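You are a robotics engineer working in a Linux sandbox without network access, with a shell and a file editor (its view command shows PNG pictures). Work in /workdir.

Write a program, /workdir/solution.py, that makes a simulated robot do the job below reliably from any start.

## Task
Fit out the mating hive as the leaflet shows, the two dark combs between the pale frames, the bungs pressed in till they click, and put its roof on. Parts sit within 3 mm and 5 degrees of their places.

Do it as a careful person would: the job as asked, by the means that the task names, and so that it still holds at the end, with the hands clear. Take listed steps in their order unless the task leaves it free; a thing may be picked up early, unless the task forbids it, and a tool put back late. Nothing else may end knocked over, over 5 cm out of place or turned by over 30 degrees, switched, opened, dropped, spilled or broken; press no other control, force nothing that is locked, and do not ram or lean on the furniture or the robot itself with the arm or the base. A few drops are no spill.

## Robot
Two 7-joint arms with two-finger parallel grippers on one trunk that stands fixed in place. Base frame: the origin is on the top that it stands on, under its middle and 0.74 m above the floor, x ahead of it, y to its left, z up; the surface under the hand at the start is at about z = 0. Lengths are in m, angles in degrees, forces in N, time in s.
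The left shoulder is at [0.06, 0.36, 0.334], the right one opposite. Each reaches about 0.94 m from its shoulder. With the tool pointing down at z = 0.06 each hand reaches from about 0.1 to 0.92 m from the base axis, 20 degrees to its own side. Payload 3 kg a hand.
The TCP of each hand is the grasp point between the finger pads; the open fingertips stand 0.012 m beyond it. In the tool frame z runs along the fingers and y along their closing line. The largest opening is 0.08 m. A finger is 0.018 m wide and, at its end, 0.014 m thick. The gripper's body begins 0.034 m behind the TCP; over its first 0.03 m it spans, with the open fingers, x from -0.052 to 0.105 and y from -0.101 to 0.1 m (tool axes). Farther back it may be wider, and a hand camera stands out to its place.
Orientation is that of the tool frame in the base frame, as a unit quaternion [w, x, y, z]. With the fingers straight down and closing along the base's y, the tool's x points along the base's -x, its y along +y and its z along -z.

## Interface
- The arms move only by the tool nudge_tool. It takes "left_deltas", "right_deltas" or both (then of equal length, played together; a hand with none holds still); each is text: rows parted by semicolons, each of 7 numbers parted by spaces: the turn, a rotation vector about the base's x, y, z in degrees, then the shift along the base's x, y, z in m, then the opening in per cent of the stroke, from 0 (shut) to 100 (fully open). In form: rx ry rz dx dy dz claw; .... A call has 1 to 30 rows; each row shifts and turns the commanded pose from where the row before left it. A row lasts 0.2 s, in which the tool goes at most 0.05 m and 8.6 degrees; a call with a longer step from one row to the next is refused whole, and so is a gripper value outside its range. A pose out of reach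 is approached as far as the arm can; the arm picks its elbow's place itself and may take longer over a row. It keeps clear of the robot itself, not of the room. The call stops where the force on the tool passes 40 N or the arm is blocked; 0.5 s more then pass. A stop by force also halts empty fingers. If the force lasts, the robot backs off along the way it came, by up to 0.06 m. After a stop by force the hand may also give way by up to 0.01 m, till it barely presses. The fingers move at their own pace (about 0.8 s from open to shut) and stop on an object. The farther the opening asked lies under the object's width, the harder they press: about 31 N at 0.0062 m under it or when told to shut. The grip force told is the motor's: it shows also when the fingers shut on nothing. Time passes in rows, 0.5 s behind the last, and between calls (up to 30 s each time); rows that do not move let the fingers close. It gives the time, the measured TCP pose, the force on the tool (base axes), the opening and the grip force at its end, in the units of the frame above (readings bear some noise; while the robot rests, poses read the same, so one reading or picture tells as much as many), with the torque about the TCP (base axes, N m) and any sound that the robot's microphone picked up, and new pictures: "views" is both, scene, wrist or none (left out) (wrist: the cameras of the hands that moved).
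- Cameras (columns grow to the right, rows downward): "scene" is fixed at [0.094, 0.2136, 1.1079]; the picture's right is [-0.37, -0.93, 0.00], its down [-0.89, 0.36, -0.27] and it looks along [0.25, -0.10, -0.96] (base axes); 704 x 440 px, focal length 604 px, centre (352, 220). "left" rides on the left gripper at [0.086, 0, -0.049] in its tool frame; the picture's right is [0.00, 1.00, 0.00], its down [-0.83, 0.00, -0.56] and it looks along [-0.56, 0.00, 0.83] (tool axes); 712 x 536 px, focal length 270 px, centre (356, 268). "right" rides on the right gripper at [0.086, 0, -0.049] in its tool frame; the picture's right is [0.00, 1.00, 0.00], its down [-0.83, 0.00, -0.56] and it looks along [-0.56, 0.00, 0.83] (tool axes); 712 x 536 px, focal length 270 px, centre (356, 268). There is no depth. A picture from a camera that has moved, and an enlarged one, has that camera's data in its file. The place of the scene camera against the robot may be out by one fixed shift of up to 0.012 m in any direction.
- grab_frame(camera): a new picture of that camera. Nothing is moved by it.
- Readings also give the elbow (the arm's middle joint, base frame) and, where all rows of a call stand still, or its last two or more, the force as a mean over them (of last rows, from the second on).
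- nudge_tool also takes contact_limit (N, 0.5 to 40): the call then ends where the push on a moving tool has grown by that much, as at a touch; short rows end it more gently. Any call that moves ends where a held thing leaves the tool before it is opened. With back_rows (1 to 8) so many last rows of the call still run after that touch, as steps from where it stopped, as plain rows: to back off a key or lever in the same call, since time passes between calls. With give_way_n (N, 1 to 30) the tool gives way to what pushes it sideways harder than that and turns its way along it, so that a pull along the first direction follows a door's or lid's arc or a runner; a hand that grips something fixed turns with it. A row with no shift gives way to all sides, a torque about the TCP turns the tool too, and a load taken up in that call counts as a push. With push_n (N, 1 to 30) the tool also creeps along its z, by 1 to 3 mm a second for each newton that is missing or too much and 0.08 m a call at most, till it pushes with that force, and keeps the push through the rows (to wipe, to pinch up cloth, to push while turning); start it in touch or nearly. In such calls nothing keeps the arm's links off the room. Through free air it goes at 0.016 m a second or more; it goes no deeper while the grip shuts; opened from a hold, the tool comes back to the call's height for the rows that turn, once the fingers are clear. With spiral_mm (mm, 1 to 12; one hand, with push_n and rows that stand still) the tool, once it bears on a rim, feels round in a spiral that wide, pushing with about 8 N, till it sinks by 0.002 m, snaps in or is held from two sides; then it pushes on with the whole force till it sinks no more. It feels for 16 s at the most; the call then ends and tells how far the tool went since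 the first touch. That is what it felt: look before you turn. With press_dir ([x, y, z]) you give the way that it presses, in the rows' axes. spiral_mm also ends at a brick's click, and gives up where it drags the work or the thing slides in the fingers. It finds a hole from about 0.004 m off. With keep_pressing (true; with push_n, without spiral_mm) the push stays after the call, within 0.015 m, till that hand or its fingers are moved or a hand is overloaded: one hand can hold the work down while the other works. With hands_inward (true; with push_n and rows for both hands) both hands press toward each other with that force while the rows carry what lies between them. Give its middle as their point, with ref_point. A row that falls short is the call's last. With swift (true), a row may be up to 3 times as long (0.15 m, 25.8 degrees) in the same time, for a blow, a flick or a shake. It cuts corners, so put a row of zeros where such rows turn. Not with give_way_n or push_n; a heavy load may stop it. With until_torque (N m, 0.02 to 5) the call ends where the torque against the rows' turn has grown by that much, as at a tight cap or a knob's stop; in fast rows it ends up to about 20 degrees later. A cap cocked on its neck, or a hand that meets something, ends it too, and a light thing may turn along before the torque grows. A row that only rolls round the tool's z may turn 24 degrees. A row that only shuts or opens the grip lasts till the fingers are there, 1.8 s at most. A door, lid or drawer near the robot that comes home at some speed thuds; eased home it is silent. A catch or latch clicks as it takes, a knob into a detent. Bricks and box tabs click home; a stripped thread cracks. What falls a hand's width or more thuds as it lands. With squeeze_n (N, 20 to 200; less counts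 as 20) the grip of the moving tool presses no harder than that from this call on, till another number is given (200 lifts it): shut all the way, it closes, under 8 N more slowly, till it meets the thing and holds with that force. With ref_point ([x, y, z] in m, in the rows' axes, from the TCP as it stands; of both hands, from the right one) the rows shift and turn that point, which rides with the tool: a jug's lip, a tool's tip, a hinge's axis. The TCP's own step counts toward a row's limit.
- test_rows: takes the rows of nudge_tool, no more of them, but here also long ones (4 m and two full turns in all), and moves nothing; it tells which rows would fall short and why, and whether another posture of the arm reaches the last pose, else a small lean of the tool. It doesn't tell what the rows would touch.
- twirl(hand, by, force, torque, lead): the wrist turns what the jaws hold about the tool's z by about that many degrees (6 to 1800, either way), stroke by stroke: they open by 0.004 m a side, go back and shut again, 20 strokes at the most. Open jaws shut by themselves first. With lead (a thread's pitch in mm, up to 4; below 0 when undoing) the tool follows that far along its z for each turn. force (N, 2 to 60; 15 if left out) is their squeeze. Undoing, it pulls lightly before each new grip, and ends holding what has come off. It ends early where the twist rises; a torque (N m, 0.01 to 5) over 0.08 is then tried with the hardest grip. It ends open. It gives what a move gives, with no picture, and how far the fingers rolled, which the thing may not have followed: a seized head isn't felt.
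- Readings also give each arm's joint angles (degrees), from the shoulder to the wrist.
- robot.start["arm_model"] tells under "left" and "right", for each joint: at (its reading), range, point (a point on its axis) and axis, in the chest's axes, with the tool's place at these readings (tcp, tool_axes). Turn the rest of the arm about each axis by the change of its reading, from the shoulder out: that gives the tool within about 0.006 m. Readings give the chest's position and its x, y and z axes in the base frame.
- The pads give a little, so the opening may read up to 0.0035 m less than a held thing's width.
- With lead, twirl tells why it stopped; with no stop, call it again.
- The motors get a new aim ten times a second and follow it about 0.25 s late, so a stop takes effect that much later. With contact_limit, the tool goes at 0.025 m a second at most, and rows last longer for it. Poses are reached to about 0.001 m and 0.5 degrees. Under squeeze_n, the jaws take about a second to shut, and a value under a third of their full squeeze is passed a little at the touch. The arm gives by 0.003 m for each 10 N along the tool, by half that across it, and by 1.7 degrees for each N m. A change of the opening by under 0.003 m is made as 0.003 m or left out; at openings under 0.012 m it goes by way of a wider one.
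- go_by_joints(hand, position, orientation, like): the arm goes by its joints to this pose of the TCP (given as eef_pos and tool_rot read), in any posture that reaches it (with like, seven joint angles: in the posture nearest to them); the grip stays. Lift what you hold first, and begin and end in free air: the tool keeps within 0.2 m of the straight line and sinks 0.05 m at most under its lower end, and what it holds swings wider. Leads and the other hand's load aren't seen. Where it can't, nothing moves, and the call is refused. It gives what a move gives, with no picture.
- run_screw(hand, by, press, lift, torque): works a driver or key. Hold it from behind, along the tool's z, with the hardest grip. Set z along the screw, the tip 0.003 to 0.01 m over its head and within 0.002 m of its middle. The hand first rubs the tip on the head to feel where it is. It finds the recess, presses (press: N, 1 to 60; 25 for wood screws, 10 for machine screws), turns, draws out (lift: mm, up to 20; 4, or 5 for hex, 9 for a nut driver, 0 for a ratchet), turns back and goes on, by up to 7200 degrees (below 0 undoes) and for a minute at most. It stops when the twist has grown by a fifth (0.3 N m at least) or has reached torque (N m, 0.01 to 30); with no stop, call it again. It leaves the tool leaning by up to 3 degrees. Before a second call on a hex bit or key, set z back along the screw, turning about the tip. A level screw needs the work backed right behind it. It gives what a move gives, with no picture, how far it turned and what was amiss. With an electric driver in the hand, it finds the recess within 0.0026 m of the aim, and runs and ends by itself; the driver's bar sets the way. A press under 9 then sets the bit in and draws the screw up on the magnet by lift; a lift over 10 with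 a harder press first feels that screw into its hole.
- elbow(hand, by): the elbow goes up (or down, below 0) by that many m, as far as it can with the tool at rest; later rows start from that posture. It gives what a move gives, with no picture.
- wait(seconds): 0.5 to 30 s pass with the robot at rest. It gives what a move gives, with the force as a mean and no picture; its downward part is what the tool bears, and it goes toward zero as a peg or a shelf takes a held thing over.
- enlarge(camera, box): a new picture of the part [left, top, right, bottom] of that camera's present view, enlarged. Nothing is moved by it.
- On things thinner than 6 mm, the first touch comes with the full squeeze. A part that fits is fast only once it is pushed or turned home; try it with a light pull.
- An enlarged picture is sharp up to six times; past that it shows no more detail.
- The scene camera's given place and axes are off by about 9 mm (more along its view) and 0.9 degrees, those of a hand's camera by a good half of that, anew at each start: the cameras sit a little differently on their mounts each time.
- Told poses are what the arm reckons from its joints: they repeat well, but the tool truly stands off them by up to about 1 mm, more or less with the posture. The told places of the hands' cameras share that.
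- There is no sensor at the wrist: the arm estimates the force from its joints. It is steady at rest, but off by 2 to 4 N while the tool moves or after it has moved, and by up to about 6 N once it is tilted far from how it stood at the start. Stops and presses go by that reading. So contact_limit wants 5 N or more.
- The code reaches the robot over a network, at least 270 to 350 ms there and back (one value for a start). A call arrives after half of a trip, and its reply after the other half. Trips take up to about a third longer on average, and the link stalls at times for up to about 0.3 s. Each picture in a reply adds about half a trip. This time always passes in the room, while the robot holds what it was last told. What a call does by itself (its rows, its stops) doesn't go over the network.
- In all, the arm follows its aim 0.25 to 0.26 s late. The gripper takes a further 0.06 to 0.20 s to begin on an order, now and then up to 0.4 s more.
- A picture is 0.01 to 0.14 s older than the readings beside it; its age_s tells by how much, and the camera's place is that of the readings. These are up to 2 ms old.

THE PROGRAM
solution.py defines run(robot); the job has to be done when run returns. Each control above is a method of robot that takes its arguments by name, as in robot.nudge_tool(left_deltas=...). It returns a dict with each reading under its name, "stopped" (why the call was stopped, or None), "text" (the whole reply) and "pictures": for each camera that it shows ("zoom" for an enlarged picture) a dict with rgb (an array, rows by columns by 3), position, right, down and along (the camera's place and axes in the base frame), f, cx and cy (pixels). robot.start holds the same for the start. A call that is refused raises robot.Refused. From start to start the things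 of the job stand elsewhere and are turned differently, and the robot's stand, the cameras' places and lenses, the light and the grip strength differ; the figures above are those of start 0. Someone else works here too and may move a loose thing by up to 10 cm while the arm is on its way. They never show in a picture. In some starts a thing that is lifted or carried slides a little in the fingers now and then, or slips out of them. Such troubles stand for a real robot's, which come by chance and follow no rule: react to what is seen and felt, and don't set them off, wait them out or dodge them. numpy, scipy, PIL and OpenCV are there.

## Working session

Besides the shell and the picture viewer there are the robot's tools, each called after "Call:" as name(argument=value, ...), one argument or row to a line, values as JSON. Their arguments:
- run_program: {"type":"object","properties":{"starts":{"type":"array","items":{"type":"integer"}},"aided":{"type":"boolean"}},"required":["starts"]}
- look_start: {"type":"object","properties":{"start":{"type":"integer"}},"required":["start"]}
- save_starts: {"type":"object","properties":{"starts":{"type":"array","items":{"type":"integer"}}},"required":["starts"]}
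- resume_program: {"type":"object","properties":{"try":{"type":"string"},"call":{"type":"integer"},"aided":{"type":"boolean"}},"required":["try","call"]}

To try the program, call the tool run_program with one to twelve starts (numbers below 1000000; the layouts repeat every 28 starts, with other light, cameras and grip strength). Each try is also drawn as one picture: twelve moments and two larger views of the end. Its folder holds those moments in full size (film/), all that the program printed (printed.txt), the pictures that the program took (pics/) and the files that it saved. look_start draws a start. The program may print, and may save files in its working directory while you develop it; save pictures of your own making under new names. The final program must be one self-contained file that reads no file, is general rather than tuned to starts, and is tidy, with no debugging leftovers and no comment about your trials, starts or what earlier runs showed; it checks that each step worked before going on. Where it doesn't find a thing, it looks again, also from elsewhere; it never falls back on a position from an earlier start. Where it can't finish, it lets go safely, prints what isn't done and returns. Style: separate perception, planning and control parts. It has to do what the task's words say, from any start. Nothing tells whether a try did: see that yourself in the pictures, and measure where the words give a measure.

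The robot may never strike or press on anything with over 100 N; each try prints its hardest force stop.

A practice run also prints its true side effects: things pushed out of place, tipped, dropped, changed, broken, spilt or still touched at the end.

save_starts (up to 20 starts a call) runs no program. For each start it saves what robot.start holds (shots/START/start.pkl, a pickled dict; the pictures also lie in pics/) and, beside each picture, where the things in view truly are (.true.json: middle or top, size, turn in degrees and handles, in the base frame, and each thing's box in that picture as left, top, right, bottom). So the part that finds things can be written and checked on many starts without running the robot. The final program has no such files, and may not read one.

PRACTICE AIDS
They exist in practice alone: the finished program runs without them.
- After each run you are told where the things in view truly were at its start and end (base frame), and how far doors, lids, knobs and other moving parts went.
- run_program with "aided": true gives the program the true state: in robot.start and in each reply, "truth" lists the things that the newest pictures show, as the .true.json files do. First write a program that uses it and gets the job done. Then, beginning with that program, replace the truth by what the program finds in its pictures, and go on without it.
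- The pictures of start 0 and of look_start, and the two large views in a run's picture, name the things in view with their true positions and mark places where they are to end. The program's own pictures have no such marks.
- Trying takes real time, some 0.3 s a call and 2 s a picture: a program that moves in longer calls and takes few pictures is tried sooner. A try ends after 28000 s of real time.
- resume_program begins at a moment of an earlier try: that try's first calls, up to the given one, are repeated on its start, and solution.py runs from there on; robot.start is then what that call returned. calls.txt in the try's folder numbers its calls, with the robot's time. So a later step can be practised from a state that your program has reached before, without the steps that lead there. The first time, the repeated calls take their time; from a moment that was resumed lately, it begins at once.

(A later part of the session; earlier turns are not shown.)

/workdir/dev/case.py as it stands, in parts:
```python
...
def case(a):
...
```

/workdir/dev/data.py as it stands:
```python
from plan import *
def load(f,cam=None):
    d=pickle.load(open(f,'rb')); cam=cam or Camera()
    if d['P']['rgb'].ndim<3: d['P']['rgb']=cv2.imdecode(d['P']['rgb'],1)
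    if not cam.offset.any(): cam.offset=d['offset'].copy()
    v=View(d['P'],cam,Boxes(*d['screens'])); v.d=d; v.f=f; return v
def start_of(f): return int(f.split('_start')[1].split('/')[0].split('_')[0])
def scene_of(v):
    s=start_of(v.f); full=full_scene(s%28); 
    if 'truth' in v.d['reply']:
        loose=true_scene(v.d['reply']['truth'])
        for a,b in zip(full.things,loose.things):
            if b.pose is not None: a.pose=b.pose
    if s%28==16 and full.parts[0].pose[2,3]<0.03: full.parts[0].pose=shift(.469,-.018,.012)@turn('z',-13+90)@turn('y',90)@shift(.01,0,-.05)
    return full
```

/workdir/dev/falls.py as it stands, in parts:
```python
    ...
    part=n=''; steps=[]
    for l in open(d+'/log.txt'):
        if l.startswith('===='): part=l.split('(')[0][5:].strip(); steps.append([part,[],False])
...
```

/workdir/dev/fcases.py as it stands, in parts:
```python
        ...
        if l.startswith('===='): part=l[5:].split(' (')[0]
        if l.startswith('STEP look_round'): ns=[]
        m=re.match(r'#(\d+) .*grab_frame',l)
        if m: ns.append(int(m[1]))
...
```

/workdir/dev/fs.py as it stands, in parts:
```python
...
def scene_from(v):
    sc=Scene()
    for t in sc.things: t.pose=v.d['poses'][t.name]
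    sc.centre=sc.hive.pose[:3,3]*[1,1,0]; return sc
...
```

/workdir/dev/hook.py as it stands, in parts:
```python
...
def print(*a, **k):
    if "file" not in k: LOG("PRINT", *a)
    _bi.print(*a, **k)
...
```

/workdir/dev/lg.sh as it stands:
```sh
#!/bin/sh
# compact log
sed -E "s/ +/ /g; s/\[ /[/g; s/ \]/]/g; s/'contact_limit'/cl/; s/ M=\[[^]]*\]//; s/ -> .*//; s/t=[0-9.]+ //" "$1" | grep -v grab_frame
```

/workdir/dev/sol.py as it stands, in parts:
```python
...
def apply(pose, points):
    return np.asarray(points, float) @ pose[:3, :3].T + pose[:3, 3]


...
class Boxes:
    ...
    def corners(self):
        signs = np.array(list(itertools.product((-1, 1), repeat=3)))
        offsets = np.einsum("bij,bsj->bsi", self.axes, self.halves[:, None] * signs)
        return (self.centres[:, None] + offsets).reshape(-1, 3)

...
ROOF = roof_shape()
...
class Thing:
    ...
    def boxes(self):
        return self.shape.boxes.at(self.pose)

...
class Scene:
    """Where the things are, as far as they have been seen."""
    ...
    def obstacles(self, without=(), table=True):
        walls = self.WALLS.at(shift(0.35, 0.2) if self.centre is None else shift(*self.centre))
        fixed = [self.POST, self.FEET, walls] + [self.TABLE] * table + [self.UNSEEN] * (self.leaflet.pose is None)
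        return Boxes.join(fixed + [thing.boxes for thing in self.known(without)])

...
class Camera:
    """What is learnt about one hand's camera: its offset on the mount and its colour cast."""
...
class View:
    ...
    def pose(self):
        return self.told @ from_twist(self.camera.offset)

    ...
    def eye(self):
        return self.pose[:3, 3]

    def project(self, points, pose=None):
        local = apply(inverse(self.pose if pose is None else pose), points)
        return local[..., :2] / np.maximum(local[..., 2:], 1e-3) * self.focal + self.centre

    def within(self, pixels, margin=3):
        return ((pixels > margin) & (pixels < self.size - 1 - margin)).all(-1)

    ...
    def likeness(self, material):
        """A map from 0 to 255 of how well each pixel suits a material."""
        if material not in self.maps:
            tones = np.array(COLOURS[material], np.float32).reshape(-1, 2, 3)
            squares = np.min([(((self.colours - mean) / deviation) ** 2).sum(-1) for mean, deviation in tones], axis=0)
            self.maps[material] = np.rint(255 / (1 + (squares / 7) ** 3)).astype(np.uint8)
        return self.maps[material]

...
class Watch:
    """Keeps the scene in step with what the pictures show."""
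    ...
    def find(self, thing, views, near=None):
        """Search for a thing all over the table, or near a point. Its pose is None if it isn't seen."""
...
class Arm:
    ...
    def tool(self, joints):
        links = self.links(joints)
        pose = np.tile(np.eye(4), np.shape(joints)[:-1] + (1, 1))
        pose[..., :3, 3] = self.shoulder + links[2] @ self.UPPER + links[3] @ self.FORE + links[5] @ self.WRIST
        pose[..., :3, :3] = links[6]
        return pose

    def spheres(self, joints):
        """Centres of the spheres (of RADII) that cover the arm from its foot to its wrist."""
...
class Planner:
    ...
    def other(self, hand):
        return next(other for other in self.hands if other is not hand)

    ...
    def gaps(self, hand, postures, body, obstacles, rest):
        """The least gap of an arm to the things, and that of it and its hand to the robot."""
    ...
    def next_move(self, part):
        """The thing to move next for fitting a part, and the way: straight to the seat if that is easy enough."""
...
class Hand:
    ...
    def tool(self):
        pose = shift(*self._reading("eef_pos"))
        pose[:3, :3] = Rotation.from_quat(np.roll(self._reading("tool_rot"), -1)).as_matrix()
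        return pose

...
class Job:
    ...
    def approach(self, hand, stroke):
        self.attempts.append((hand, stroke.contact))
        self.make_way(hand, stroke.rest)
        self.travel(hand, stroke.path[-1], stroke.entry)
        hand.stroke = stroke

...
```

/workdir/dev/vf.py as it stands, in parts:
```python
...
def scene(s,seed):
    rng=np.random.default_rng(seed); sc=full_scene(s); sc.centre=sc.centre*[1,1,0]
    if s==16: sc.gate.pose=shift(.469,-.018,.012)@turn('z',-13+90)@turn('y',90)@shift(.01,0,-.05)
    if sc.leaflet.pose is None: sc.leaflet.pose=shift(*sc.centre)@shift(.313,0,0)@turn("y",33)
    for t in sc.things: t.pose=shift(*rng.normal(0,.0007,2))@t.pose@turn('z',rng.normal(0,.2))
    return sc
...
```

View /tmp/m.jpg

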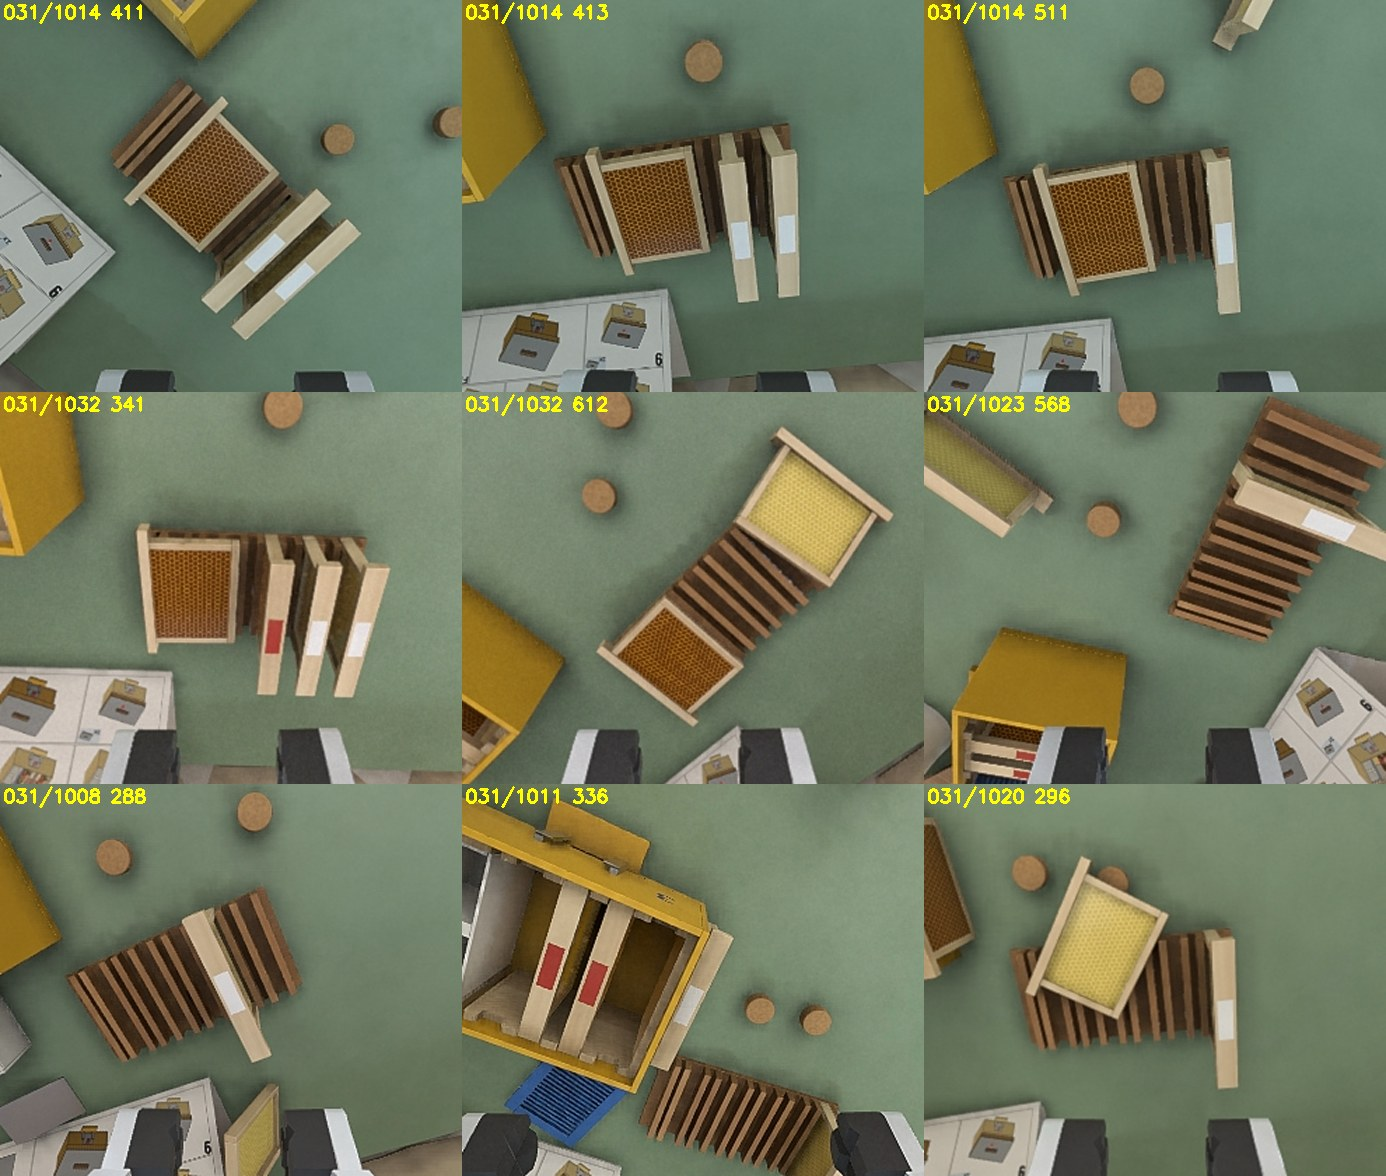

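```bash
cd /workdir; cat src/c_vision.py | sed -n 1,310p; cat dev/fs.py | head -20
```

```text
# =====================================================================================
# Perception
# =====================================================================================

# Mean and spread of each material's colour: log red / green, log blue / green and log
# brightness, all taken against the table's colour. Metal has a second, brown tone where it mirrors the room.
COLOURS = {
    "table": ((0.0, 0.0, -0.15), (0.03, 0.035, 0.4)),
    "yellow": ((0.42, -0.85, -0.25), (0.06, 0.2, 0.35)),
    "liner": ((0.38, -0.25, -0.3), (0.07, 0.17, 0.4)),
    "pale": ((0.26, -0.05, 0.1), (0.04, 0.07, 0.45)),
    "pine": ((0.33, -0.06, 0.15), (0.03, 0.04, 0.25)),
    "cork": ((0.39, -0.19, -0.2), (0.045, 0.055, 0.35)),
    "brown": ((0.45, -0.22, -0.8), (0.08, 0.15, 0.45)),
    "red": ((0.85, 0.0, -0.3), (0.14, 0.06, 0.45)),
    "blue": ((-0.22, 0.55, -0.4), (0.15, 0.11, 0.45)),
    "white": ((0.145, 0.14, 0.2), (0.028, 0.035, 0.45)),
    "metal": ((0.14, 0.17, 0.1), (0.03, 0.045, 0.45), (0.24, 0.0, -0.3), (0.045, 0.085, 0.2)),
    "paper": ((0.17, 0.14, 0.35), (0.028, 0.035, 0.3)),
}


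def sample(image, pixels):
    """Bilinear values at pixel places of any array shape."""
    flat = pixels.reshape(-1, 2).astype(np.float32)
    rows = np.resize(flat, (len(flat) // 1024 + 1, 1024, 2))
    values = cv2.remap(image, rows, None, cv2.INTER_LINEAR, borderMode=cv2.BORDER_REPLICATE)
    return values.reshape((-1,) + image.shape[2:])[:len(flat)].reshape(pixels.shape[:-1] + image.shape[2:])


def log_colours(rgb):
    logs = np.log(rgb + 4.0)
    return np.stack([logs[..., 0] - logs[..., 1], logs[..., 2] - logs[..., 1], np.log(rgb.mean(-1) + 4.0)], axis=-1)


def camera_pose(picture):
    pose = shift(*picture["position"])
    axes = np.stack([picture["right"], picture["down"], picture["along"]], axis=1)
    pose[:3, :3] = Rotation.from_matrix(axes).as_matrix()
    return pose


class Camera:
    """What is learnt about one hand's camera: its offset on the mount and its colour cast."""

    def __init__(self):
        self.offset = np.zeros(6)
        self.table_colour = None


class View:
    """One picture with its camera's place."""

    def __init__(self, picture, camera, screens):
        self.camera, self.screens = camera, screens
        self.image = cv2.GaussianBlur(picture["rgb"].astype(np.float32), (0, 0), 0.7)
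        self.size = np.array(self.image.shape[1::-1])
        self.focal = picture["f"]
        self.centre = np.array([picture["cx"], picture["cy"]]) - 0.5
        self.told = camera_pose(picture)
        colours = log_colours(self.image)
        self.colours = (colours - self._table_colour(colours[::4, ::4].reshape(-1, 3))).astype(np.float16)
        self.maps = {}

    def _table_colour(self, colours):
        if self.camera.table_colour is None:
            red, blue = colours[:, 0], colours[:, 1]
            greenness = -(red + blue) * (np.abs(red - blue) < 0.35) * (red < 0.05)
            self.camera.table_colour = np.median(colours[greenness >= np.percentile(greenness, 80)], axis=0)
        table = colours[np.linalg.norm((colours - self.camera.table_colour)[:, :2], axis=1) < 0.06]
        if len(table) > 0.08 * len(colours):
            self.camera.table_colour = np.median(table, axis=0)
        return self.camera.table_colour

    @property
    def pose(self):
        return self.told @ from_twist(self.camera.offset)

    @property
    def eye(self):
        return self.pose[:3, 3]

    def project(self, points, pose=None):
        local = apply(inverse(self.pose if pose is None else pose), points)
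        return local[..., :2] / np.maximum(local[..., 2:], 1e-3) * self.focal + self.centre

    def within(self, pixels, margin=3):
        return ((pixels > margin) & (pixels < self.size - 1 - margin)).all(-1)

    def cast(self, screens):
        """Maps, of every third pixel, of the range to the screens or the robot and of the box that is met."""
        grid = np.stack(np.meshgrid(*(np.arange(0, size, 3) for size in self.size)), axis=-1)
        rays = unit(np.dstack([(grid - self.centre) / self.focal, np.ones(grid.shape[:2])]) @ self.pose[:3, :3].T)
        maps = Boxes.join([screens, self.screens]).cast(self.eye, rays.reshape(-1, 3))
        return [values.reshape(grid.shape[:2]) for values in maps]

    def cells(self, pixels):
        """The indices of pixels in such maps."""
        index = np.rint(np.clip(pixels, 0, self.size - 3) / 3).astype(int)
        return index[..., 1], index[..., 0]

    def lead(self, points, pixels, ranges):
        """How far points lie before what a map of ranges shows; below 0 they are hidden."""
        lead = ranges[self.cells(pixels)] - np.linalg.norm(points - self.eye, axis=-1)
        return np.where(self.within(pixels), lead, -1.0)

    def likeness(self, material):
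        """A map from 0 to 255 of how well each pixel suits a material."""
        if material not in self.maps:
            tones = np.array(COLOURS[material], np.float32).reshape(-1, 2, 3)
            squares = np.min([(((self.colours - mean) / deviation) ** 2).sum(-1) for mean, deviation in tones], axis=0)
            self.maps[material] = np.rint(255 / (1 + (squares / 7) ** 3)).astype(np.uint8)
        return self.maps[material]

    def suits(self, pixels, materials):
        """The likeness, from 0 to 1, at pixels; the first axis runs along the materials."""
        result = np.zeros(pixels.shape[:-1], np.float32)
        for material in set(materials):
            result[materials == material] = sample(self.likeness(material), pixels[materials == material])
        return result / 255


@dataclass
class Traces:
    """A model's visible edge points in one view, and the picture's edge strength across each."""
    view: View
    points: np.ndarray
    pixels: np.ndarray
    normals: np.ndarray
    slopes: np.ndarray
    strength: np.ndarray
    gradient: np.ndarray
    reach: int

    STEP = 0.5

    def peaks(self, expected, window):
        """For each point the offset of the best edge near the expected offset, and its strength."""
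        offsets = np.arange(-self.reach, self.reach + 1) * self.STEP
        g = self.gradient
        summit = np.zeros(g.shape, bool)
        summit[:, 1:-1] = (g[:, 1:-1] > g[:, :-2]) & (g[:, 1:-1] >= g[:, 2:])
        merit = summit * self.strength * np.exp(-0.5 * ((offsets - expected[:, None]) / window) ** 2)
        rows, best = np.arange(len(g)), np.clip(merit.argmax(1), 1, g.shape[1] - 2)
        before, here, after = g[rows, best - 1], g[rows, best], g[rows, best + 1]
        refined = np.clip(0.5 * (before - after) / np.minimum(before - 2 * here + after, -1e-6), -1, 1)
        return offsets[best] + refined * self.STEP, (summit * self.strength)[rows, best]


def trace(view, shape, pose, screens, reach):
    """Read the picture across the shape's visible edges, reach m to either side."""
    points, tangents, one, two, materials, creases = shape.edges
    rotation, eye = pose[:3, :3], view.eye
    world, one, two = apply(pose, points), one @ rotation.T, two @ rotation.T
    sight = unit(eye - world)
    facing = np.stack([(one * sight).sum(1), (two * sight).sum(1)], axis=1)
    outline = (facing > 0).sum(1) == 1
    keep = np.where(creases, facing.max(1) > 0.03, outline) & view.within(view.project(world))
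    keep &= np.abs((tangents @ rotation.T * sight).sum(1)) < 0.985
    blockers = Boxes.join([shape.screens.at(pose), view.screens, screens])
    keep[keep] = ~blockers.hide(eye, (world + (one + two) * 0.3 * MM + sight * 1.5 * MM)[keep])
    if keep.sum() < 6:
        return None
    world, outward = world[keep], (one + two)[keep]
    pixels = view.project(world)
    along = unit(view.project(world + tangents[keep] @ rotation.T * 1e-4) - pixels)
    normals = along[:, ::-1] * [-1, 1]
    flat = np.abs((one * two).sum(1))[keep] > 0.999
    outward = np.where(flat[:, None], unit(two - one)[keep], outward)
    normals *= np.sign(((view.project(world + outward * 1e-4) - pixels) * normals).sum(1, keepdims=True) + 1e-12)
    slopes = np.stack([((view.project(world + 1e-4 * d) - pixels) * normals).sum(1) / 1e-4 for d in np.eye(3)], axis=1)
    count = int(np.clip(reach * np.median(np.linalg.norm(slopes, axis=1)), 4, 70) / Traces.STEP)
    across = pixels[:, None] + np.arange(-count - 2, count + 3)[:, None] * Traces.STEP * normals[:, None]
    profile = np.mean([sample(view.image, across + side * along[:, None]) for side in (-2.0, 0.0, 2.0)], axis=0)
    gradient = np.linalg.norm(profile[:, 4:] - profile[:, :-4], axis=2)
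    inside = view.suits(across[:, 2:-2] - 2.0 * normals[:, None], materials[keep])
    strength = gradient ** 2 / (gradient ** 2 + 14.0 ** 2) * (0.5 + 0.5 * inside) * view.within(across[:, 2:-2], 1)
    return Traces(view, points[keep], pixels, normals, slopes, strength, gradient, count)


@dataclass
class Fit:
    pose: np.ndarray
    support: float = 0.0
    count: int = 0
    matches: list = field(default_factory=list)
    detail: float = 0.0  # the patches of picture in which an edge is explained, less twice those in which one is missed
    colour: float = 0.0

    @property
    def quality(self):
        return self.support * self.colour * self.count / (self.count + 8)

    @property
    def clear(self):
        return self.count >= 20 and self.support > 0.55

    @property
    def sure(self):
        return self.support > 0.65 and self.quality > 0.33

    @property
    def sharp(self):
        """Whether the edges alone settle it, whatever colour a shiny face mirrors."""
        return self.support > 0.8 and self.count >= 30

    @property
    def evidence(self):
        """Of rival poses for one shape, the one that explains more edges is the better."""
        return (self.support - 0.5) * self.count

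    def rank(self):
        return self.sure, self.evidence * self.colour


def search_twist(traces, jacobians, sigma):
    """The twist within about two sigma that lays the model's edges on the strongest picture edges."""
    random = np.random.default_rng(0)
    best, width = np.zeros(6), 1.0
    for _ in range(5):
        trials = best + width * sigma * random.standard_normal((500, 6))
        trials[0] = best
        scores = -0.01 * ((trials / sigma) ** 2).sum(1) * sum(len(j) for j in jacobians) / 6
        for t, jacobian in zip(traces, jacobians):
            blur = max(0.5, 0.15 * width * np.median(np.linalg.norm(jacobian * sigma, axis=1)) / t.STEP)
            strength = cv2.GaussianBlur(t.strength, (2 * int(3 * blur) + 1, 1), blur)
            index = np.clip(np.rint(trials @ jacobian.T / t.STEP).astype(int) + t.reach, 0, 2 * t.reach)
            scores += strength[np.arange(len(strength)), index].sum(1)
        best, width = trials[scores.argmax()], width * 0.5
    return best


def fit_edges(shape, pose, views, screens, frame, sigma, search=True):
    """Refine a pose. It may shift along and turn about the axes of frame by sigma (mm and degrees)."""
    sigma = np.maximum(np.r_[np.array(sigma[:3]) * MM, np.radians(sigma[3:])], 1e-6)
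    radius = np.linalg.norm(apply(pose, shape.boxes.corners()) - frame[:3, 3], axis=1).max()
    reach = 2.5 * (sigma[:3].max() + 0.6 * radius * sigma[3:].max())
    total, result = np.zeros(6), Fit(pose)
    for stage in range(0 if search else 1, 3):
        moved = frame @ from_twist(total) @ inverse(frame) @ pose
        traces = [t for t in (trace(v, shape, moved, screens, 3 * MM if stage else reach) for v in views) if t]
        if not traces:
            return Fit(moved)
        levers = [apply(moved, t.points) - apply(frame, total[:3]) for t in traces]
        jacobians = [np.hstack([t.slopes @ frame[:3, :3], np.cross(lever, t.slopes) @ frame[:3, :3]])
                     for t, lever in zip(traces, levers)]
        twist = np.zeros(6) if stage else search_twist(traces, jacobians, sigma)
        jacobian = np.vstack(jacobians)
        for window in (2.5, 1.5, 1.0):
            peaks = [t.peaks(j @ twist, window) for t, j in zip(traces, jacobians)]
            offsets, strength = (np.concatenate(column) for column in zip(*peaks))
            for _ in range(3):
                weight = strength / (1 + ((offsets - jacobian @ twist) / (0.6 * window)) ** 2) ** 2 / 2.0
                information = jacobian.T @ (jacobian * weight[:, None]) + np.diag(sigma ** -2.0)
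                twist = np.linalg.solve(information, jacobian.T @ (weight * offsets) - total / sigma ** 2)
        total = total + twist
        found = (np.abs(offsets - jacobian @ twist) < 1.3) * np.minimum(strength / 0.35, 1)
        matches = [(t.view, t.points, t.pixels + offset[:, None] * t.normals, t.normals, power)
                   for t, (offset, power) in zip(traces, peaks)]
        patches = np.vstack([np.c_[np.rint(match[2] / 5), np.full(len(match[2]), i)] for i, match in enumerate(matches)])
        detail = len(np.unique(patches[found > 0.5], axis=0)) - 2 * len(np.unique(patches[found <= 0.5], axis=0))
        result = Fit(frame @ from_twist(total) @ inverse(frame) @ pose, found.mean(), len(found), matches, detail)
    return result


def upright_frame(shape, pose):
    return shift(*apply(pose, shape.middle))


def adjust(fits, hive_pose):
    """The camera's offset and the hive's pose on the table that explain the edges matched in several views."""
    scales = np.r_[[5 * MM] * 3, [0.01] * 3, 0.05, 0.05, 0.7 * MM, 0.1, np.tile([0.5 * MM] * 3 + [0.0015] * 3, len(fits))]

    def unpack(values):
        values = values * scales
        pose = shift(*hive_pose[:2, 3]) @ from_twist(np.r_[values[6:9], 0, 0, values[9]])
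        return values[:6], pose @ turn("z", heading(hive_pose[:, 0])), values[10:].reshape(-1, 6)

    def residuals(values):
        offset, pose, arm_errors = unpack(values)
        rows = [values]
        for fit, arm_error in zip(fits, arm_errors):
            for view, points, pixels, normals, strength in fit.matches:
                inliers = np.abs(((view.project(apply(fit.pose, points)) - pixels) * normals).sum(1)) < 1.0
                seen = view.project(apply(pose, points), view.told @ from_twist(arm_error) @ from_twist(offset))
                rows.append(((seen - pixels) * normals).sum(1) * inliers * np.sqrt(strength))
        return np.concatenate(rows)

    return unpack(least_squares(residuals, np.zeros(len(scales)), method="lm").x)[:2]


def calibrate(camera, views, hive_pose):
    """Find a camera's offset on its mount, and the hive's pose, from several views of the hive."""
    hive_pose = shift(*hive_pose[:2, 3]) @ turn("z", heading(hive_pose[:, 0]))
    for heights, sigma in (((-9, 0, 9), (7, 7, 4, 0.6, 0.6, 1)), ((-4, 0, 4), (4, 4, 3, 0.4, 0.4, 0.6)),
                           ((0,), (1.5, 1.5, 1.5, 0.3, 0.3, 0.3))):
        firsts = [raised(hive_pose, height * MM) for height in heights]
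        fits = [max((fit_edges(HIVE, pose, [view], Boxes.of([]), upright_frame(HIVE, pose), sigma) for pose in firsts),
                    key=lambda fit: fit.support) for view in views]
        least = max(0.45, sorted(fit.support for fit in fits)[-3:][0] - 0.12)
        fits = [fit for fit in fits if fit.support > least]
        if len(fits) < 3:
            raise Trouble("the hive's edges are not clear enough to align the camera")
        camera.offset, hive_pose = adjust(fits, hive_pose)
    return hive_pose


# FreeSearch on saved views: fs.py RUN 'part' x y n1 n2 ...
from data import *
def scene_from(v):
    sc=Scene()
    for t in sc.things: t.pose=v.d['poses'][t.name]
    sc.centre=sc.hive.pose[:3,3]*[1,1,0]; return sc
def crop(v,shape,pose,size=330,screens=None):
    px=v.project(apply(pose,shape.boxes.corners())); c=px.mean(0); r=max(np.ptp(px,axis=0).max()*.75,45); s=size/2/r
    im=overlay(v,[(shape,pose)],sc=s,screens=screens); M=np.float32([[1,0,size/2-c[0]*s],[0,1,size/2-c[1]*s]]); return cv2.warpAffine(im,M,(size,size))
def run_case(run,name,xy,ns,k=4):
    cams={}; views=[]
    for n in ns:
        f=f'/workdir/runs/{run}/v{int(n):03d}.pkl'; key=pickle.load(open(f,'rb'))['offset'].tobytes(); views.append(load(f,cams.setdefault(key,Camera())))
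    sc=scene_from(views[0]); th=next(t for t in sc.things if t.name==name); th.pose=None
    t0=time.time(); S=FreeSearch(th,views,sc); t1=time.time(); xy=np.array(xy)
    fit=S.best(xy-.22,xy+.22,[sc.hive.pose@p.seat for p in sc.twins(th)],Watch.LOOSE[0])
    print(run,name,f'sup {fit.support:.2f} n {fit.count} col {fit.colour:.3f}',show(fit.pose),f'{t1-t0:.1f}+{time.time()-t1:.1f}s',flush=True)
    near=sorted(views,key=lambda v:np.linalg.norm(v.eye-fit.pose[:3,3]))[:k]
    return [crop(v,th.shape,fit.pose,screens=S.screens) for v in near]
if __name__=='__main__':
```

```bash
cd /workdir; cat > dev/ftest.py <<'EOF'
# ftest.py [make RUNNO...] | [filter regex] -> Watch.find on the pictures after each fall, against the truth
from fs import *
import re,glob,sol
KIND={n:k for k,v in NAMES.items() for n in v}
def make(nos):
    cases=[]
    for no in nos:
      for d in sorted(glob.glob(f'/workdir/runs/{no}_start*')):
        L=open(d+'/log.txt').read().split('\n'); name=None
        for l in L:
            m=re.search(r'PRINT .*: the (.*) slipped out',l)
            if m: name,ns=m[1],None
            if l.startswith('STEP look_round') and name and ns is None: ns=[]
            m=re.match(r'#(\d+) .*grab_frame',l)
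            if m and name and ns is not None: ns.append(int(m[1]))
            if l.startswith('  best ') and name and ns:
                fs=[f'{d}/v{n:03d}.pkl' for n in ns]
                if all(map(os.path.exists,fs)):
                    ds=[pickle.load(open(f,'rb')) for f in fs]; poses=ds[0]['poses']
                    later=sorted(glob.glob(d+'/v*.pkl'),key=lambda f:int(f.split('/v')[-1][:-4])); i=later.index(fs[0])
                    tr=[t for f in fs for t in pickle.load(open(f,'rb'))['reply'].get('truth',[]) if t['name']==KIND[name]]
                    others=[p for n,p in poses.items() if KIND[n]==KIND[name] and n!=name and p is not None]
                    sh=[t for t in Scene().things if t.name==name][0].shape; c=sh.boxes.corners(); c=(c.min(0)+c.max(0))/2
                    tr=[t for t in tr if all(np.linalg.norm(apply(p,c)-t['centre'])>.012 for p in others)]
                    cases.append(dict(fs=fs,name=name,truth=tr[-1] if tr else None,tag=f"{no}/{d.split('start')[1]}:{ns[0]}"))
                name=None
    return cases
def setup(c):
    cams={}; views=[load(f,cams.setdefault(pickle.load(open(f,'rb'))['offset'].tobytes(),Camera())) for f in c['fs']]
    sc=scene_from(views[0]); th=next(t for t in sc.things if t.name==c['name']); th.pose=None
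    sc.fitted=[p for p in sc.parts if p.pose is not None and np.allclose(p.pose[:3,3],(sc.hive.pose@p.seat)[:3,3],atol=1e-6)]
    v=views[0]; th.lost_at=v.eye+v.pose[:3,2]*(0.05-v.eye[2])/v.pose[2,2]
    return sc,th,views
def centre(th):
    c=th.shape.boxes.corners(); return apply(th.pose,(c.min(0)+c.max(0))/2)
def one(c):
    sc,th,views=setup(c); t0=time.time(); Watch(sc).find(th,views,th.lost_at); t=c['truth']
    err=None if th.pose is None or t is None else np.linalg.norm(centre(th)-t['centre'])*1000
    v='LOST' if th.pose is None else '?' if t is None else 'ok' if err<6 else 'WRONG'
    return v,f"{c['tag']} {c['name']} {v} err {err and round(err)} truth {t and (np.array(t['centre'])*1000).round()} tilt {t and t.get('tilt')} off {t and round(np.linalg.norm((t['centre']-th.lost_at)[:2])*1000)} {'' if th.pose is None else (centre(th)*1000).round()} {time.time()-t0:.0f}s"
if __name__=='__main__':
    from multiprocessing import Pool
    if sys.argv[1:2]==['make']: cs=make(sys.argv[2:]); pickle.dump(cs,open('falls.pkl','wb')); print(len(cs)); sys.exit()
    cs=[c for c in pickle.load(open('falls.pkl','rb')) if re.search((sys.argv[1:] or [''])[0],c['tag']+' '+c['name'])]; n={}
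    for v,r in Pool(2).imap(one,cs):
        n[v]=n.get(v,0)+1
        if v!='ok' or len(sys.argv)>2: print(r,flush=True)
    print(n)
EOF
dev/py ftest.py make 031; timeout 570 dev/py ftest.py
```

```text
106multiprocessing.pool.RemoteTraceback: 
"""
Traceback (most recent call last):
  File "/workdir/dev/ftest.py", line 37, in one
    sc,th,views=setup(c); t0=time.time(); Watch(sc).find(th,views,th.lost_at); t=c['truth']
                ~~~~~^^^
  File "/workdir/dev/ftest.py", line 30, in setup
    sc=scene_from(views[0]); th=next(t for t in sc.things if t.name==c['name']); th.pose=None
  File "/workdir/dev/fs.py", line 5, in scene_from
    for t in sc.things: t.pose=v.d['poses'][t.name]
                               ~~~~~~~~~~~~^^^^^^^^
KeyError: 'gate'
"""

The above exception was the direct cause of the following exception:

Traceback (most recent call last):
  File "/workdir/dev/ftest.py", line 45, in <module>
    for v,r in Pool(2).imap(one,cs):
               ~~~~~~~~~~~~^^^^^^^^
KeyError: 'gate'
```

```bash
cd /workdir; sed -i "s/t.pose=v.d\['poses'\]\[t.name\]/t.pose=v.d['poses'].get(t.name)/" dev/fs.py; timeout 575 dev/py ftest.py
```

```text
031/1008:286 first pale frame LOST err None truth [708. 345.  65.] tilt 82 off 194  6s
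031/1011:213 first comb WRONG err 10 truth [487.  73.  71.] tilt 11 off 13 [486.  83.  69.] 5s
031/1014:141 excluder LOST err None truth [ 702. -611.   56.] tilt 180 off 417  3s
031/1014:411 second comb LOST err None truth [494.  26.  36.] tilt 88 off 38  4s
031/1014:509 first pale frame LOST err None truth [270. 215.  50.] tilt 180 off 240  5s
031/1014:608 second pale frame WRONG err 232 truth [270. 215.  50.] tilt 180 off 231 [492. 150.  58.] 4s
031/1020:294 first pale frame WRONG err 171 truth [412.  42.  37.] tilt 91 off 76 [ 327. -106.   51.] 5s
031/1020:337 second pale frame WRONG err 135 truth [412.  42.  37.] tilt 91 off 134 [480. 157.  58.] 4s
031/1023:54 gate WRONG err 519 truth [ 577. -418.   12.] tilt 85 off 349 [208. -56.  55.] 5s
031/1023:566 first pale frame LOST err None truth None tilt None off None  6s
031/1023:661 second pale frame ? err None truth None tilt None off None [463. 138.  58.] 5s
031/1023:680 second pale frame ? err None truth None tilt None off None [465. 138.  58.] 4s
031/1023:702 second pale frame ? err None truth None tilt None off None [465. 138.  58.] 5s
031/1023:757 crown board ? err None truth None tilt None off None [ 180. -560.   15.] 4s
031/1023:825 first bung ? err None truth None tilt None off None [302.  18.  12.] 4s
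031/1023:876 second bung ? err None truth None tilt None off None [307. 133.  12.] 3s
031/1023:925 roof ? err None truth None tilt None off None [ 467. -574.   32.] 4s
031/1029:542 second bung WRONG err 264 truth [443. 184.  12.] tilt 180 off 264 [236. 349.  19.] 4s
031/1029:579 second bung WRONG err 304 truth [443. 184.  12.] tilt 180 off 243 [140. 172.  12.] 4s
031/1029:662 second bung WRONG err 305 truth [443. 184.  12.] tilt 180 off 303 [138. 170.  12.] 3s
031/1032:40 gate LOST err None truth [ 631. -272.   31.] tilt 90 off 181  5s
031/1032:339 first comb LOST err None truth [495. 139.  36.] tilt 88 off 44  3s
031/1032:437 second comb LOST err None truth [495. 141.  36.] tilt 88 off 54  4s
031/1032:610 second pale frame LOST err None truth [481. 357.  23.] tilt 106 off 143  4s
{'ok': 82, 'LOST': 9, 'WRONG': 8, '?': 7}
```

```bash
cd /workdir; cat > /tmp/t.py <<'EOF'
from ftest import *
cs={c['tag']:c for c in pickle.load(open('falls.pkl','rb'))}
for tag in ('031/1014:411','031/1032:339','031/1032:610','031/1020:294','031/1008:286','031/1011:334'):
    if tag not in cs: continue
    c=cs[tag]; sc,th,views=setup(c)
    for v in views:
        px=v.project(np.array(c['truth']['centre'])[None])[0].astype(int)
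        if not v.within(px[None],12)[0]: continue
        a=v.colours[px[1]-7:px[1]+8,px[0]-7:px[0]+8].reshape(-1,3).astype(float)
        print(tag,c['name'],a.mean(0).round(2),a.std(0).round(2),[round(v.likeness(m)[px[1]-7:px[1]+8,px[0]-7:px[0]+8].mean()) for m in ('brown','yellow','liner','pale')])
EOF
dev/py /tmp/t.py; grep -n '"brown"\|"yellow"' src/*.py | cut -c1-140
```

```text
031/1014:411 second comb [ 0.58 -0.53 -0.46] [0.04 0.13 0.12] [126, 61, 76, 0]
031/1014:411 second comb [ 0.61 -0.83 -0.55] [0.04 0.16 0.12] [21, 67, 16, 0]
031/1014:411 second comb [ 0.49 -0.24 -0.35] [0.04 0.09 0.1 ] [247, 51, 225, 4]
031/1014:411 second comb [ 0.64 -1.01 -0.62] [0.07 0.29 0.18] [10, 58, 9, 0]
031/1032:339 first comb [ 0.56 -0.52 -0.34] [0.03 0.09 0.07] [128, 90, 87, 0]
031/1032:339 first comb [ 0.6  -0.93 -0.55] [0.03 0.14 0.08] [8, 81, 8, 0]
031/1032:339 first comb [ 0.53 -0.37 -0.39] [0.04 0.11 0.09] [213, 68, 166, 0]
031/1032:339 first comb [ 0.6  -0.91 -0.57] [0.05 0.22 0.13] [15, 86, 14, 0]
031/1032:610 second pale frame [ 0.22 -0.27  0.42] [0.   0.03 0.02] [21, 7, 93, 55]
031/1032:610 second pale frame [ 0.24 -0.41  0.31] [0.01 0.02 0.02] [27, 20, 129, 5]
031/1032:610 second pale frame [ 0.21 -0.21  0.42] [0.   0.01 0.02] [18, 5, 77, 124]
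031/1032:610 second pale frame [ 0.23 -0.4   0.29] [0.   0.02 0.02] [25, 16, 119, 5]
031/1020:294 first pale frame [ 0.23 -0.23  0.43] [0.   0.02 0.02] [24, 7, 104, 116]
031/1020:294 first pale frame [ 0.25 -0.38  0.3 ] [0.   0.02 0.02] [32, 20, 149, 8]
031/1020:294 first pale frame [ 0.24 -0.34  0.34] [0.   0.02 0.02] [30, 15, 139, 15]
031/1020:294 first pale frame [ 0.24 -0.36  0.34] [0.   0.03 0.03] [28, 16, 133, 12]
031/1008:286 first pale frame [ 0.14  0.18 -0.43] [0.01 0.01 0.34] [7, 1, 13, 9]
031/1008:286 first pale frame [ 0.25 -0.42  0.07] [0.01 0.03 0.02] [41, 30, 167, 6]
031/1008:286 first pale frame [ 0.26 -0.48  0.05] [0.01 0.03 0.03] [43, 54, 177, 2]
031/1008:286 first pale frame [ 0.25 -0.06  0.2 ] [0.02 0.03 0.12] [47, 6, 144, 253]
031/1011:334 first pale frame [0.17 0.11 0.36] [0.03 0.07 0.21] [15, 2, 34, 82]
031/1011:334 first pale frame [ 0.28 -0.27  0.1 ] [0.08 0.36 0.21] [45, 102, 115, 83]
031/1011:334 first pale frame [ 0.21 -0.18  0.12] [0.02 0.16 0.13] [35, 7, 121, 112]
031/1011:334 first pale frame [ 0.35 -0.39 -0.2 ] [0.07 0.35 0.27] [100, 114, 175, 109]
src/b_things.py:170:    blocks = walls("yellow", 82, 127, 6, 0, HIVE_RIM) + [("yellow", -76, 76, -121, 121, 0, 12)]
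src/b_things.py:177:    blocks += [("yellow", -117, -82, -50, 50, 6, 12)]
src/b_things.py:214:    return Shape(blocks + walls("yellow", 90, 135, 6, 0, 42), step=7).finish()
src/b_things.py:218:    blocks = [("brown", -60, 60, -125, 125, 0, 8)]
src/b_things.py:220:        blocks += [("brown", -60, 60, y + side * half, y + side * (half + 7), 8, 28) for side in (-1, 1)]
src/b_things.py:250:COMB = frame_shape("red", "brown")
src/b_things.py:251:FOUNDATION = frame_shape("white", "yellow")
src/c_vision.py:9:    "yellow": ((0.42, -0.85, -0.25), (0.06, 0.2, 0.35)),
src/c_vision.py:14:    "brown": ((0.45, -0.22, -0.8), (0.08, 0.15, 0.45)),
```

```bash
cd /workdir; grep -h REFUSED runs/0{26,28,31}_start*/log.txt | sed 's/^#[0-9]* //' | cut -c1-150 | sort | uniq -c; for a in 1026:roof 1014:excluder; do s=${a%:*}; sh dev/lg.sh runs/031_start$s/log.txt | awk "/==== ${a#*:}/,0" | grep -n -m3 -B6 REFUSED | cut -c1-170 | tail -22; echo; done
```

```text
     41 REFUSED go_by_joints was refused: it found no way there; nothing moved
63-#671 nudge r n=5 p=[524.8 33.2 270.1] F=[2.6 -0.6 -0.7] w=26.0 
64-LIES roof #671 mid [589. 36. 26.] up [0.26 -0.01 -0.96]
65-PLAN fit roof left cost 3.6 tilt -0 (87, 0, 10) w6 MEET 2.0s
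66-STEP preview_seat
67-#672 nudge l n=1 p=[380.2 551.8 414.5] F=[-1.5 -0.9 0.9] w=80.0 
68-#673 go_by r n=1 p=[380. -552.4 414.4] F=[1.8 -0.8 2.3] w=26.0 
69:#674 REFUSED go_by_joints was refused: it found no way there; nothing moved
70-PRINT roof: go_by_joints was refused: it found no way there; nothing moved
71-LIES roof #674 mid [589. 36. 26.] up [0.26 -0.01 -0.96]
72-PLAN fit roof left cost 3.6 tilt -0 (87, 0, 10) w6 MEET 2.0s
73-STEP preview_seat
74-#675 nudge l n=1 p=[380.2 551.7 414.5] F=[-2. -0.5 1.] w=80.0 
75:#676 REFUSED go_by_joints was refused: it found no way there; nothing moved
76-PRINT roof: go_by_joints was refused: it found no way there; nothing moved
77-LIES roof #676 mid [589. 36. 26.] up [0.26 -0.01 -0.96]
78-PLAN fit roof left cost 3.6 tilt -0 (87, 0, 10) w6 MEET 1.8s
79-STEP preview_seat
80-#677 nudge l n=1 p=[380.2 551.7 414.5] F=[-1.9 -0.6 0.9] w=80.0 
81:#678 REFUSED go_by_joints was refused: it found no way there; nothing moved

1-==== excluder (after call 121)
2-PLAN fit excluder left cost 2.0 tilt 0 (0, 0, 102) w6 3.1s
3-STEP take
4-#122 nudge l n=1 p=[219.4 -199.7 182.9] F=[-0.4 0.6 -0.8] w=19.8 
5:#123 REFUSED go_by_joints was refused: it found no way there; nothing moved
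--
162-#246 nudge r n=1 p=[429.9 17.7 320.1] F=[-5. 0.6 3.] w=20.5 
163-#247 nudge r n=4 p=[430. -11.5 319.6] F=[-3.9 0.4 3.8] w=20.5 
164-#248 nudge r n=2 p=[429.5 -61.7 319.7] F=[-4.9 1.8 4.2] w=20.5 
165-STEP insert
166-#249 go_by r n=1 p=[380. -657.9 414.6] F=[0.9 1.6 0.4] w=20.5 
167-#250 go_by l n=1 p=[467.1 -387.8 321.4] F=[0.6 -1. -0.1] w=6.0 
168:#251 REFUSED go_by_joints was refused: it found no way there; nothing moved
169-PRINT excluder: go_by_joints was refused: it found no way there; nothing moved
170-PLAN fit excluder left cost 3.1 tilt 0 FROM HAND (0, 0, 102) w6 0.0s
171-STEP insert
172:#252 REFUSED go_by_joints was refused: it found no way there; nothing moved
```

```bash
cd /workdir; grep -n -i -m3 "refus" runs/031_start1026/calls.txt | cut -c1-400; sed -n '672,676p' runs/031_start1026/calls.txt | cut -c1-400; ls runs/031_start1026 | grep -v '^v\|^state'; for f in runs/0{26,28,31}_start*/log.txt; do awk -v f=${f:5:13} '/^STEP/{s=$2} /^====/{p=$2$3} /REFUSED/{n=$1; getline l; print f, n, p, s, substr(l,1,25)}' $f; done | awk '{print $1,$2,$3,$4,($5=="PRINT"?"raised":"silent")}' | tr '\n' ';'
```

```text
672 1491.8 s nudge_tool
673 1494.8 s go_by_joints
674 1498.1 s nudge_tool
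675 1501.2 s nudge_tool
676 1504.5 s nudge_tool
calls.txt
film
film.png
log.txt
pics
printed.txt
solution.py
026_start124/ #59 excluder(after take silent;026_start127/ #63 gate(after set_down silent;026_start127/ #109 gate(after set_down silent;026_start134/ #66 gate(after set_down silent;026_start134/ #112 gate(after set_down silent;026_start134/ #167 excluder(after take silent;026_start139/ #68 gate(after set_down silent;028_start174/ #104 excluder(after take silent;028_start176/ #133 feeder(after take silent;028_start177/ #166 firstcomb take silent;028_start180/ #64 excluder(after take silent;028_start183/ #66 gate(after look_round silent;028_start183/ #79 gate(after look_round silent;028_start190/ #81 excluder(after take silent;028_start190/ #136 firstcomb take silent;031_start1014 #71 gate(after hand_over raised;031_start1014 #123 excluder(after take silent;031_start1014 #251 excluder(after insert raised;031_start1014 #252 excluder(after insert raised;031_start1014 #253 excluder(after insert raised;031_start1023 #338 excluder(after hand_over raised;031_start1023 #354 excluder(after insert raised;031_start1023 #428 firstcomb take silent;031_start1026 #674 roof(after preview_seat raised;031_start1026 #676 roof(after preview_seat raised;031_start1026 #678 roof(after preview_seat raised;031_start1026 #680 roof(after preview_seat raised;031_start1026 #682 roof(after preview_seat raised;031_start1026 #684 roof(after preview_seat raised;031_start1026 #686 roof(after preview_seat raised;031_start1026 #688 roof(after preview_seat raised;031_start1026 #690 roof(after preview_seat raised;031_start1026 #692 roof(after preview_seat raised;031_start1026 #694 roof(after preview_seat raised;031_start1026 #696 roof(after preview_seat raised;031_start1029 #631 secondbung look_round silent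;031_start1029 #674 secondbung look_round silent;031_start1029 #698 secondbung look_round silent;031_start1029 #716 secondbung look_round silent;031_start1029 #734 secondbung look_round silent;031_start1032 #469 secondcomb hand_over raised;
```

```bash
cd /workdir; cat > /tmp/t.py <<'EOF'
from case import *
np.set_printoptions(precision=0,suppress=True,linewidth=200)
def watch(j):
    for h in j.hands:
        def go(posture,tool=None,h=h,old=h.go):
            o=j.planner.other(h); qs=np.linspace(h.q,posture,25); T=h.arm.tool(qs); p=T[:,:3,3]
            g=[j.planner.gaps(h,q[None],h.body,j.scene.obstacles([h.load]),o.joints)[1] for q in qs]
            el=[h.arm.spheres(q)[8:10].mean(0) for q in qs]
            print(' go',h.name,h.q,'->',posture,'\n    tcp',p[0]*1e3,p[-1]*1e3,'dev',round(np.linalg.norm(p-np.linspace(p[0],p[-1],25),axis=1).max()*1e3),'sink',round((min(p[0,2],p[-1,2])-p[:,2].min())*1e3),'robotgap',round(min(g)*1e3),'at',np.argmin(g),'elbow x',round(min(e[0] for e in el)*1e3),'other',o.q)
            old(posture,tool)
        h.go=go
for a in sys.argv[1:]:
    print(a); j,part=case(a); watch(j); th,plan=j.planner.next_move(part)
    j.approach(plan.hand,plan.place if part.shape is ROOF or not plan.pick else plan.pick)
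EOF
dev/py /tmp/t.py 031/1026:674 031/1014:121 031/1014:251 031/1023:426; ls runs/031_start1023/state_04[12]*;  sh dev/lg.sh runs/031_start1023/log.txt | grep -B2 -A4 '^#428' | cut -c1-150;  sh dev/lg.sh runs/031_start1014/log.txt | grep -B2 -A4 '^#123 ' | cut -c1-150
```

```text
031/1026:674
 go left [-32. -34.   1. 139.   1.  75.  -1.] -> [ 62.   1.  -2. 127.   0.  52. -31.] 
    tcp [380. 552. 414.] [ 328. -100.  270.] dev 153 sink 0 robotgap 30 at 0 elbow x -31 other [-32. -34.   1. 139.   1.  74.  -0.]
031/1014:121
 go right [ 27. -18. -70. 115.   2.  80.  -2.] -> [-40. -22.  -3. 130.  -1.  72.   1.] 
    tcp [ 413. -704.  393.] [ 380. -658.  414.] dev 20 sink 0 robotgap 24 at 21 elbow x 8 other [103.  18. -27. 123. -13.  38.  88.]
 go left [103.  18. -27. 123. -13.  38.  88.] -> [ 40.   8.   0. 118.  -0.  54.  41.] 
    tcp [ 219. -200.  183.] [495. -10. 270.] dev 27 sink 0 robotgap 1 at 0 elbow x 58 other [-40. -22.  -3. 130.  -1.  72.   1.]
031/1014:251
 go left [ 38.  46.  29.  77. 117.  34.  36.] -> [71. 48. -2. 55.  1. 77. 70.] 
    tcp [ 468. -387.  322.] [ 325. -365.  270.] dev 84 sink 4 robotgap 30 at 0 elbow x 158 other [-38. -22.  -4. 130.  -2.  72.   2.]
031/1023:426
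 go right [  4. -19. -50. 115.   1.  80.  -1.] -> [-42. -18.  -4. 125.  -1.  72.   1.] 
    tcp [ 383. -720.  445.] [ 380. -693.  414.] dev 13 sink 0 robotgap 30 at 0 elbow x 9 other [ 56.  36.  22.  78. -14.  68. -10.]
 go left [ 56.  36.  22.  78. -14.  68. -10.] -> [ 36.  -4.   1. 133.   0.  51.  33.] 
    tcp [ 276. -328.  270.] [457.  58. 270.] dev 45 sink 0 robotgap 3 at 0 elbow x 108 other [-42. -18.  -4. 125.  -1.  72.   1.]
runs/031_start1023/state_0426.pkl
STEP take
#427 nudge l n=1 p=[275.7 -327.9 269.4] F=[0.3 0.6 0.7] w=26.0 
#428 REFUSED go_by_joints was refused: it found no way there; nothing moved
#429 go_by l n=1 p=[277. -178. 390.7] F=[0.1 0.9 0.2] w=26.0 
#430 go_by l n=1 p=[380.1 359.4 414.3] F=[0.2 0.1 0.] w=26.0 
#431 go_by r n=1 p=[379.6 -693.5 414.] F=[0.5 -2. -0.6] w=79.3 
#432 go_by l n=1 p=[457.9 57.1 269.3] F=[-0.2 0.5 0.5] w=26.0 
STEP take
#122 nudge l n=1 p=[219.4 -199.7 182.9] F=[-0.4 0.6 -0.8] w=19.8 
#123 REFUSED go_by_joints was refused: it found no way there; nothing moved
#124 go_by l n=1 p=[379.5 360.2 414.] F=[0.9 0.3 0.] w=19.8 
#125 go_by r n=1 p=[380.4 -658.2 413.3] F=[1.4 1.8 -0.8] w=80.0 
#126 go_by l n=1 p=[494.3 -10.4 270.] F=[0.1 0.5 0.3] w=19.8 ['LIKE [40. 8. 0. 118. -0. 54. 41.] GOT [34. 8. 6. 118. -1. 54. 42.]']
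 fit EXCLUDER s=3 sup=1.00 n=80 d=[0.01 -0.1 -0.2] r=[0.03 0.05 0.02]
```

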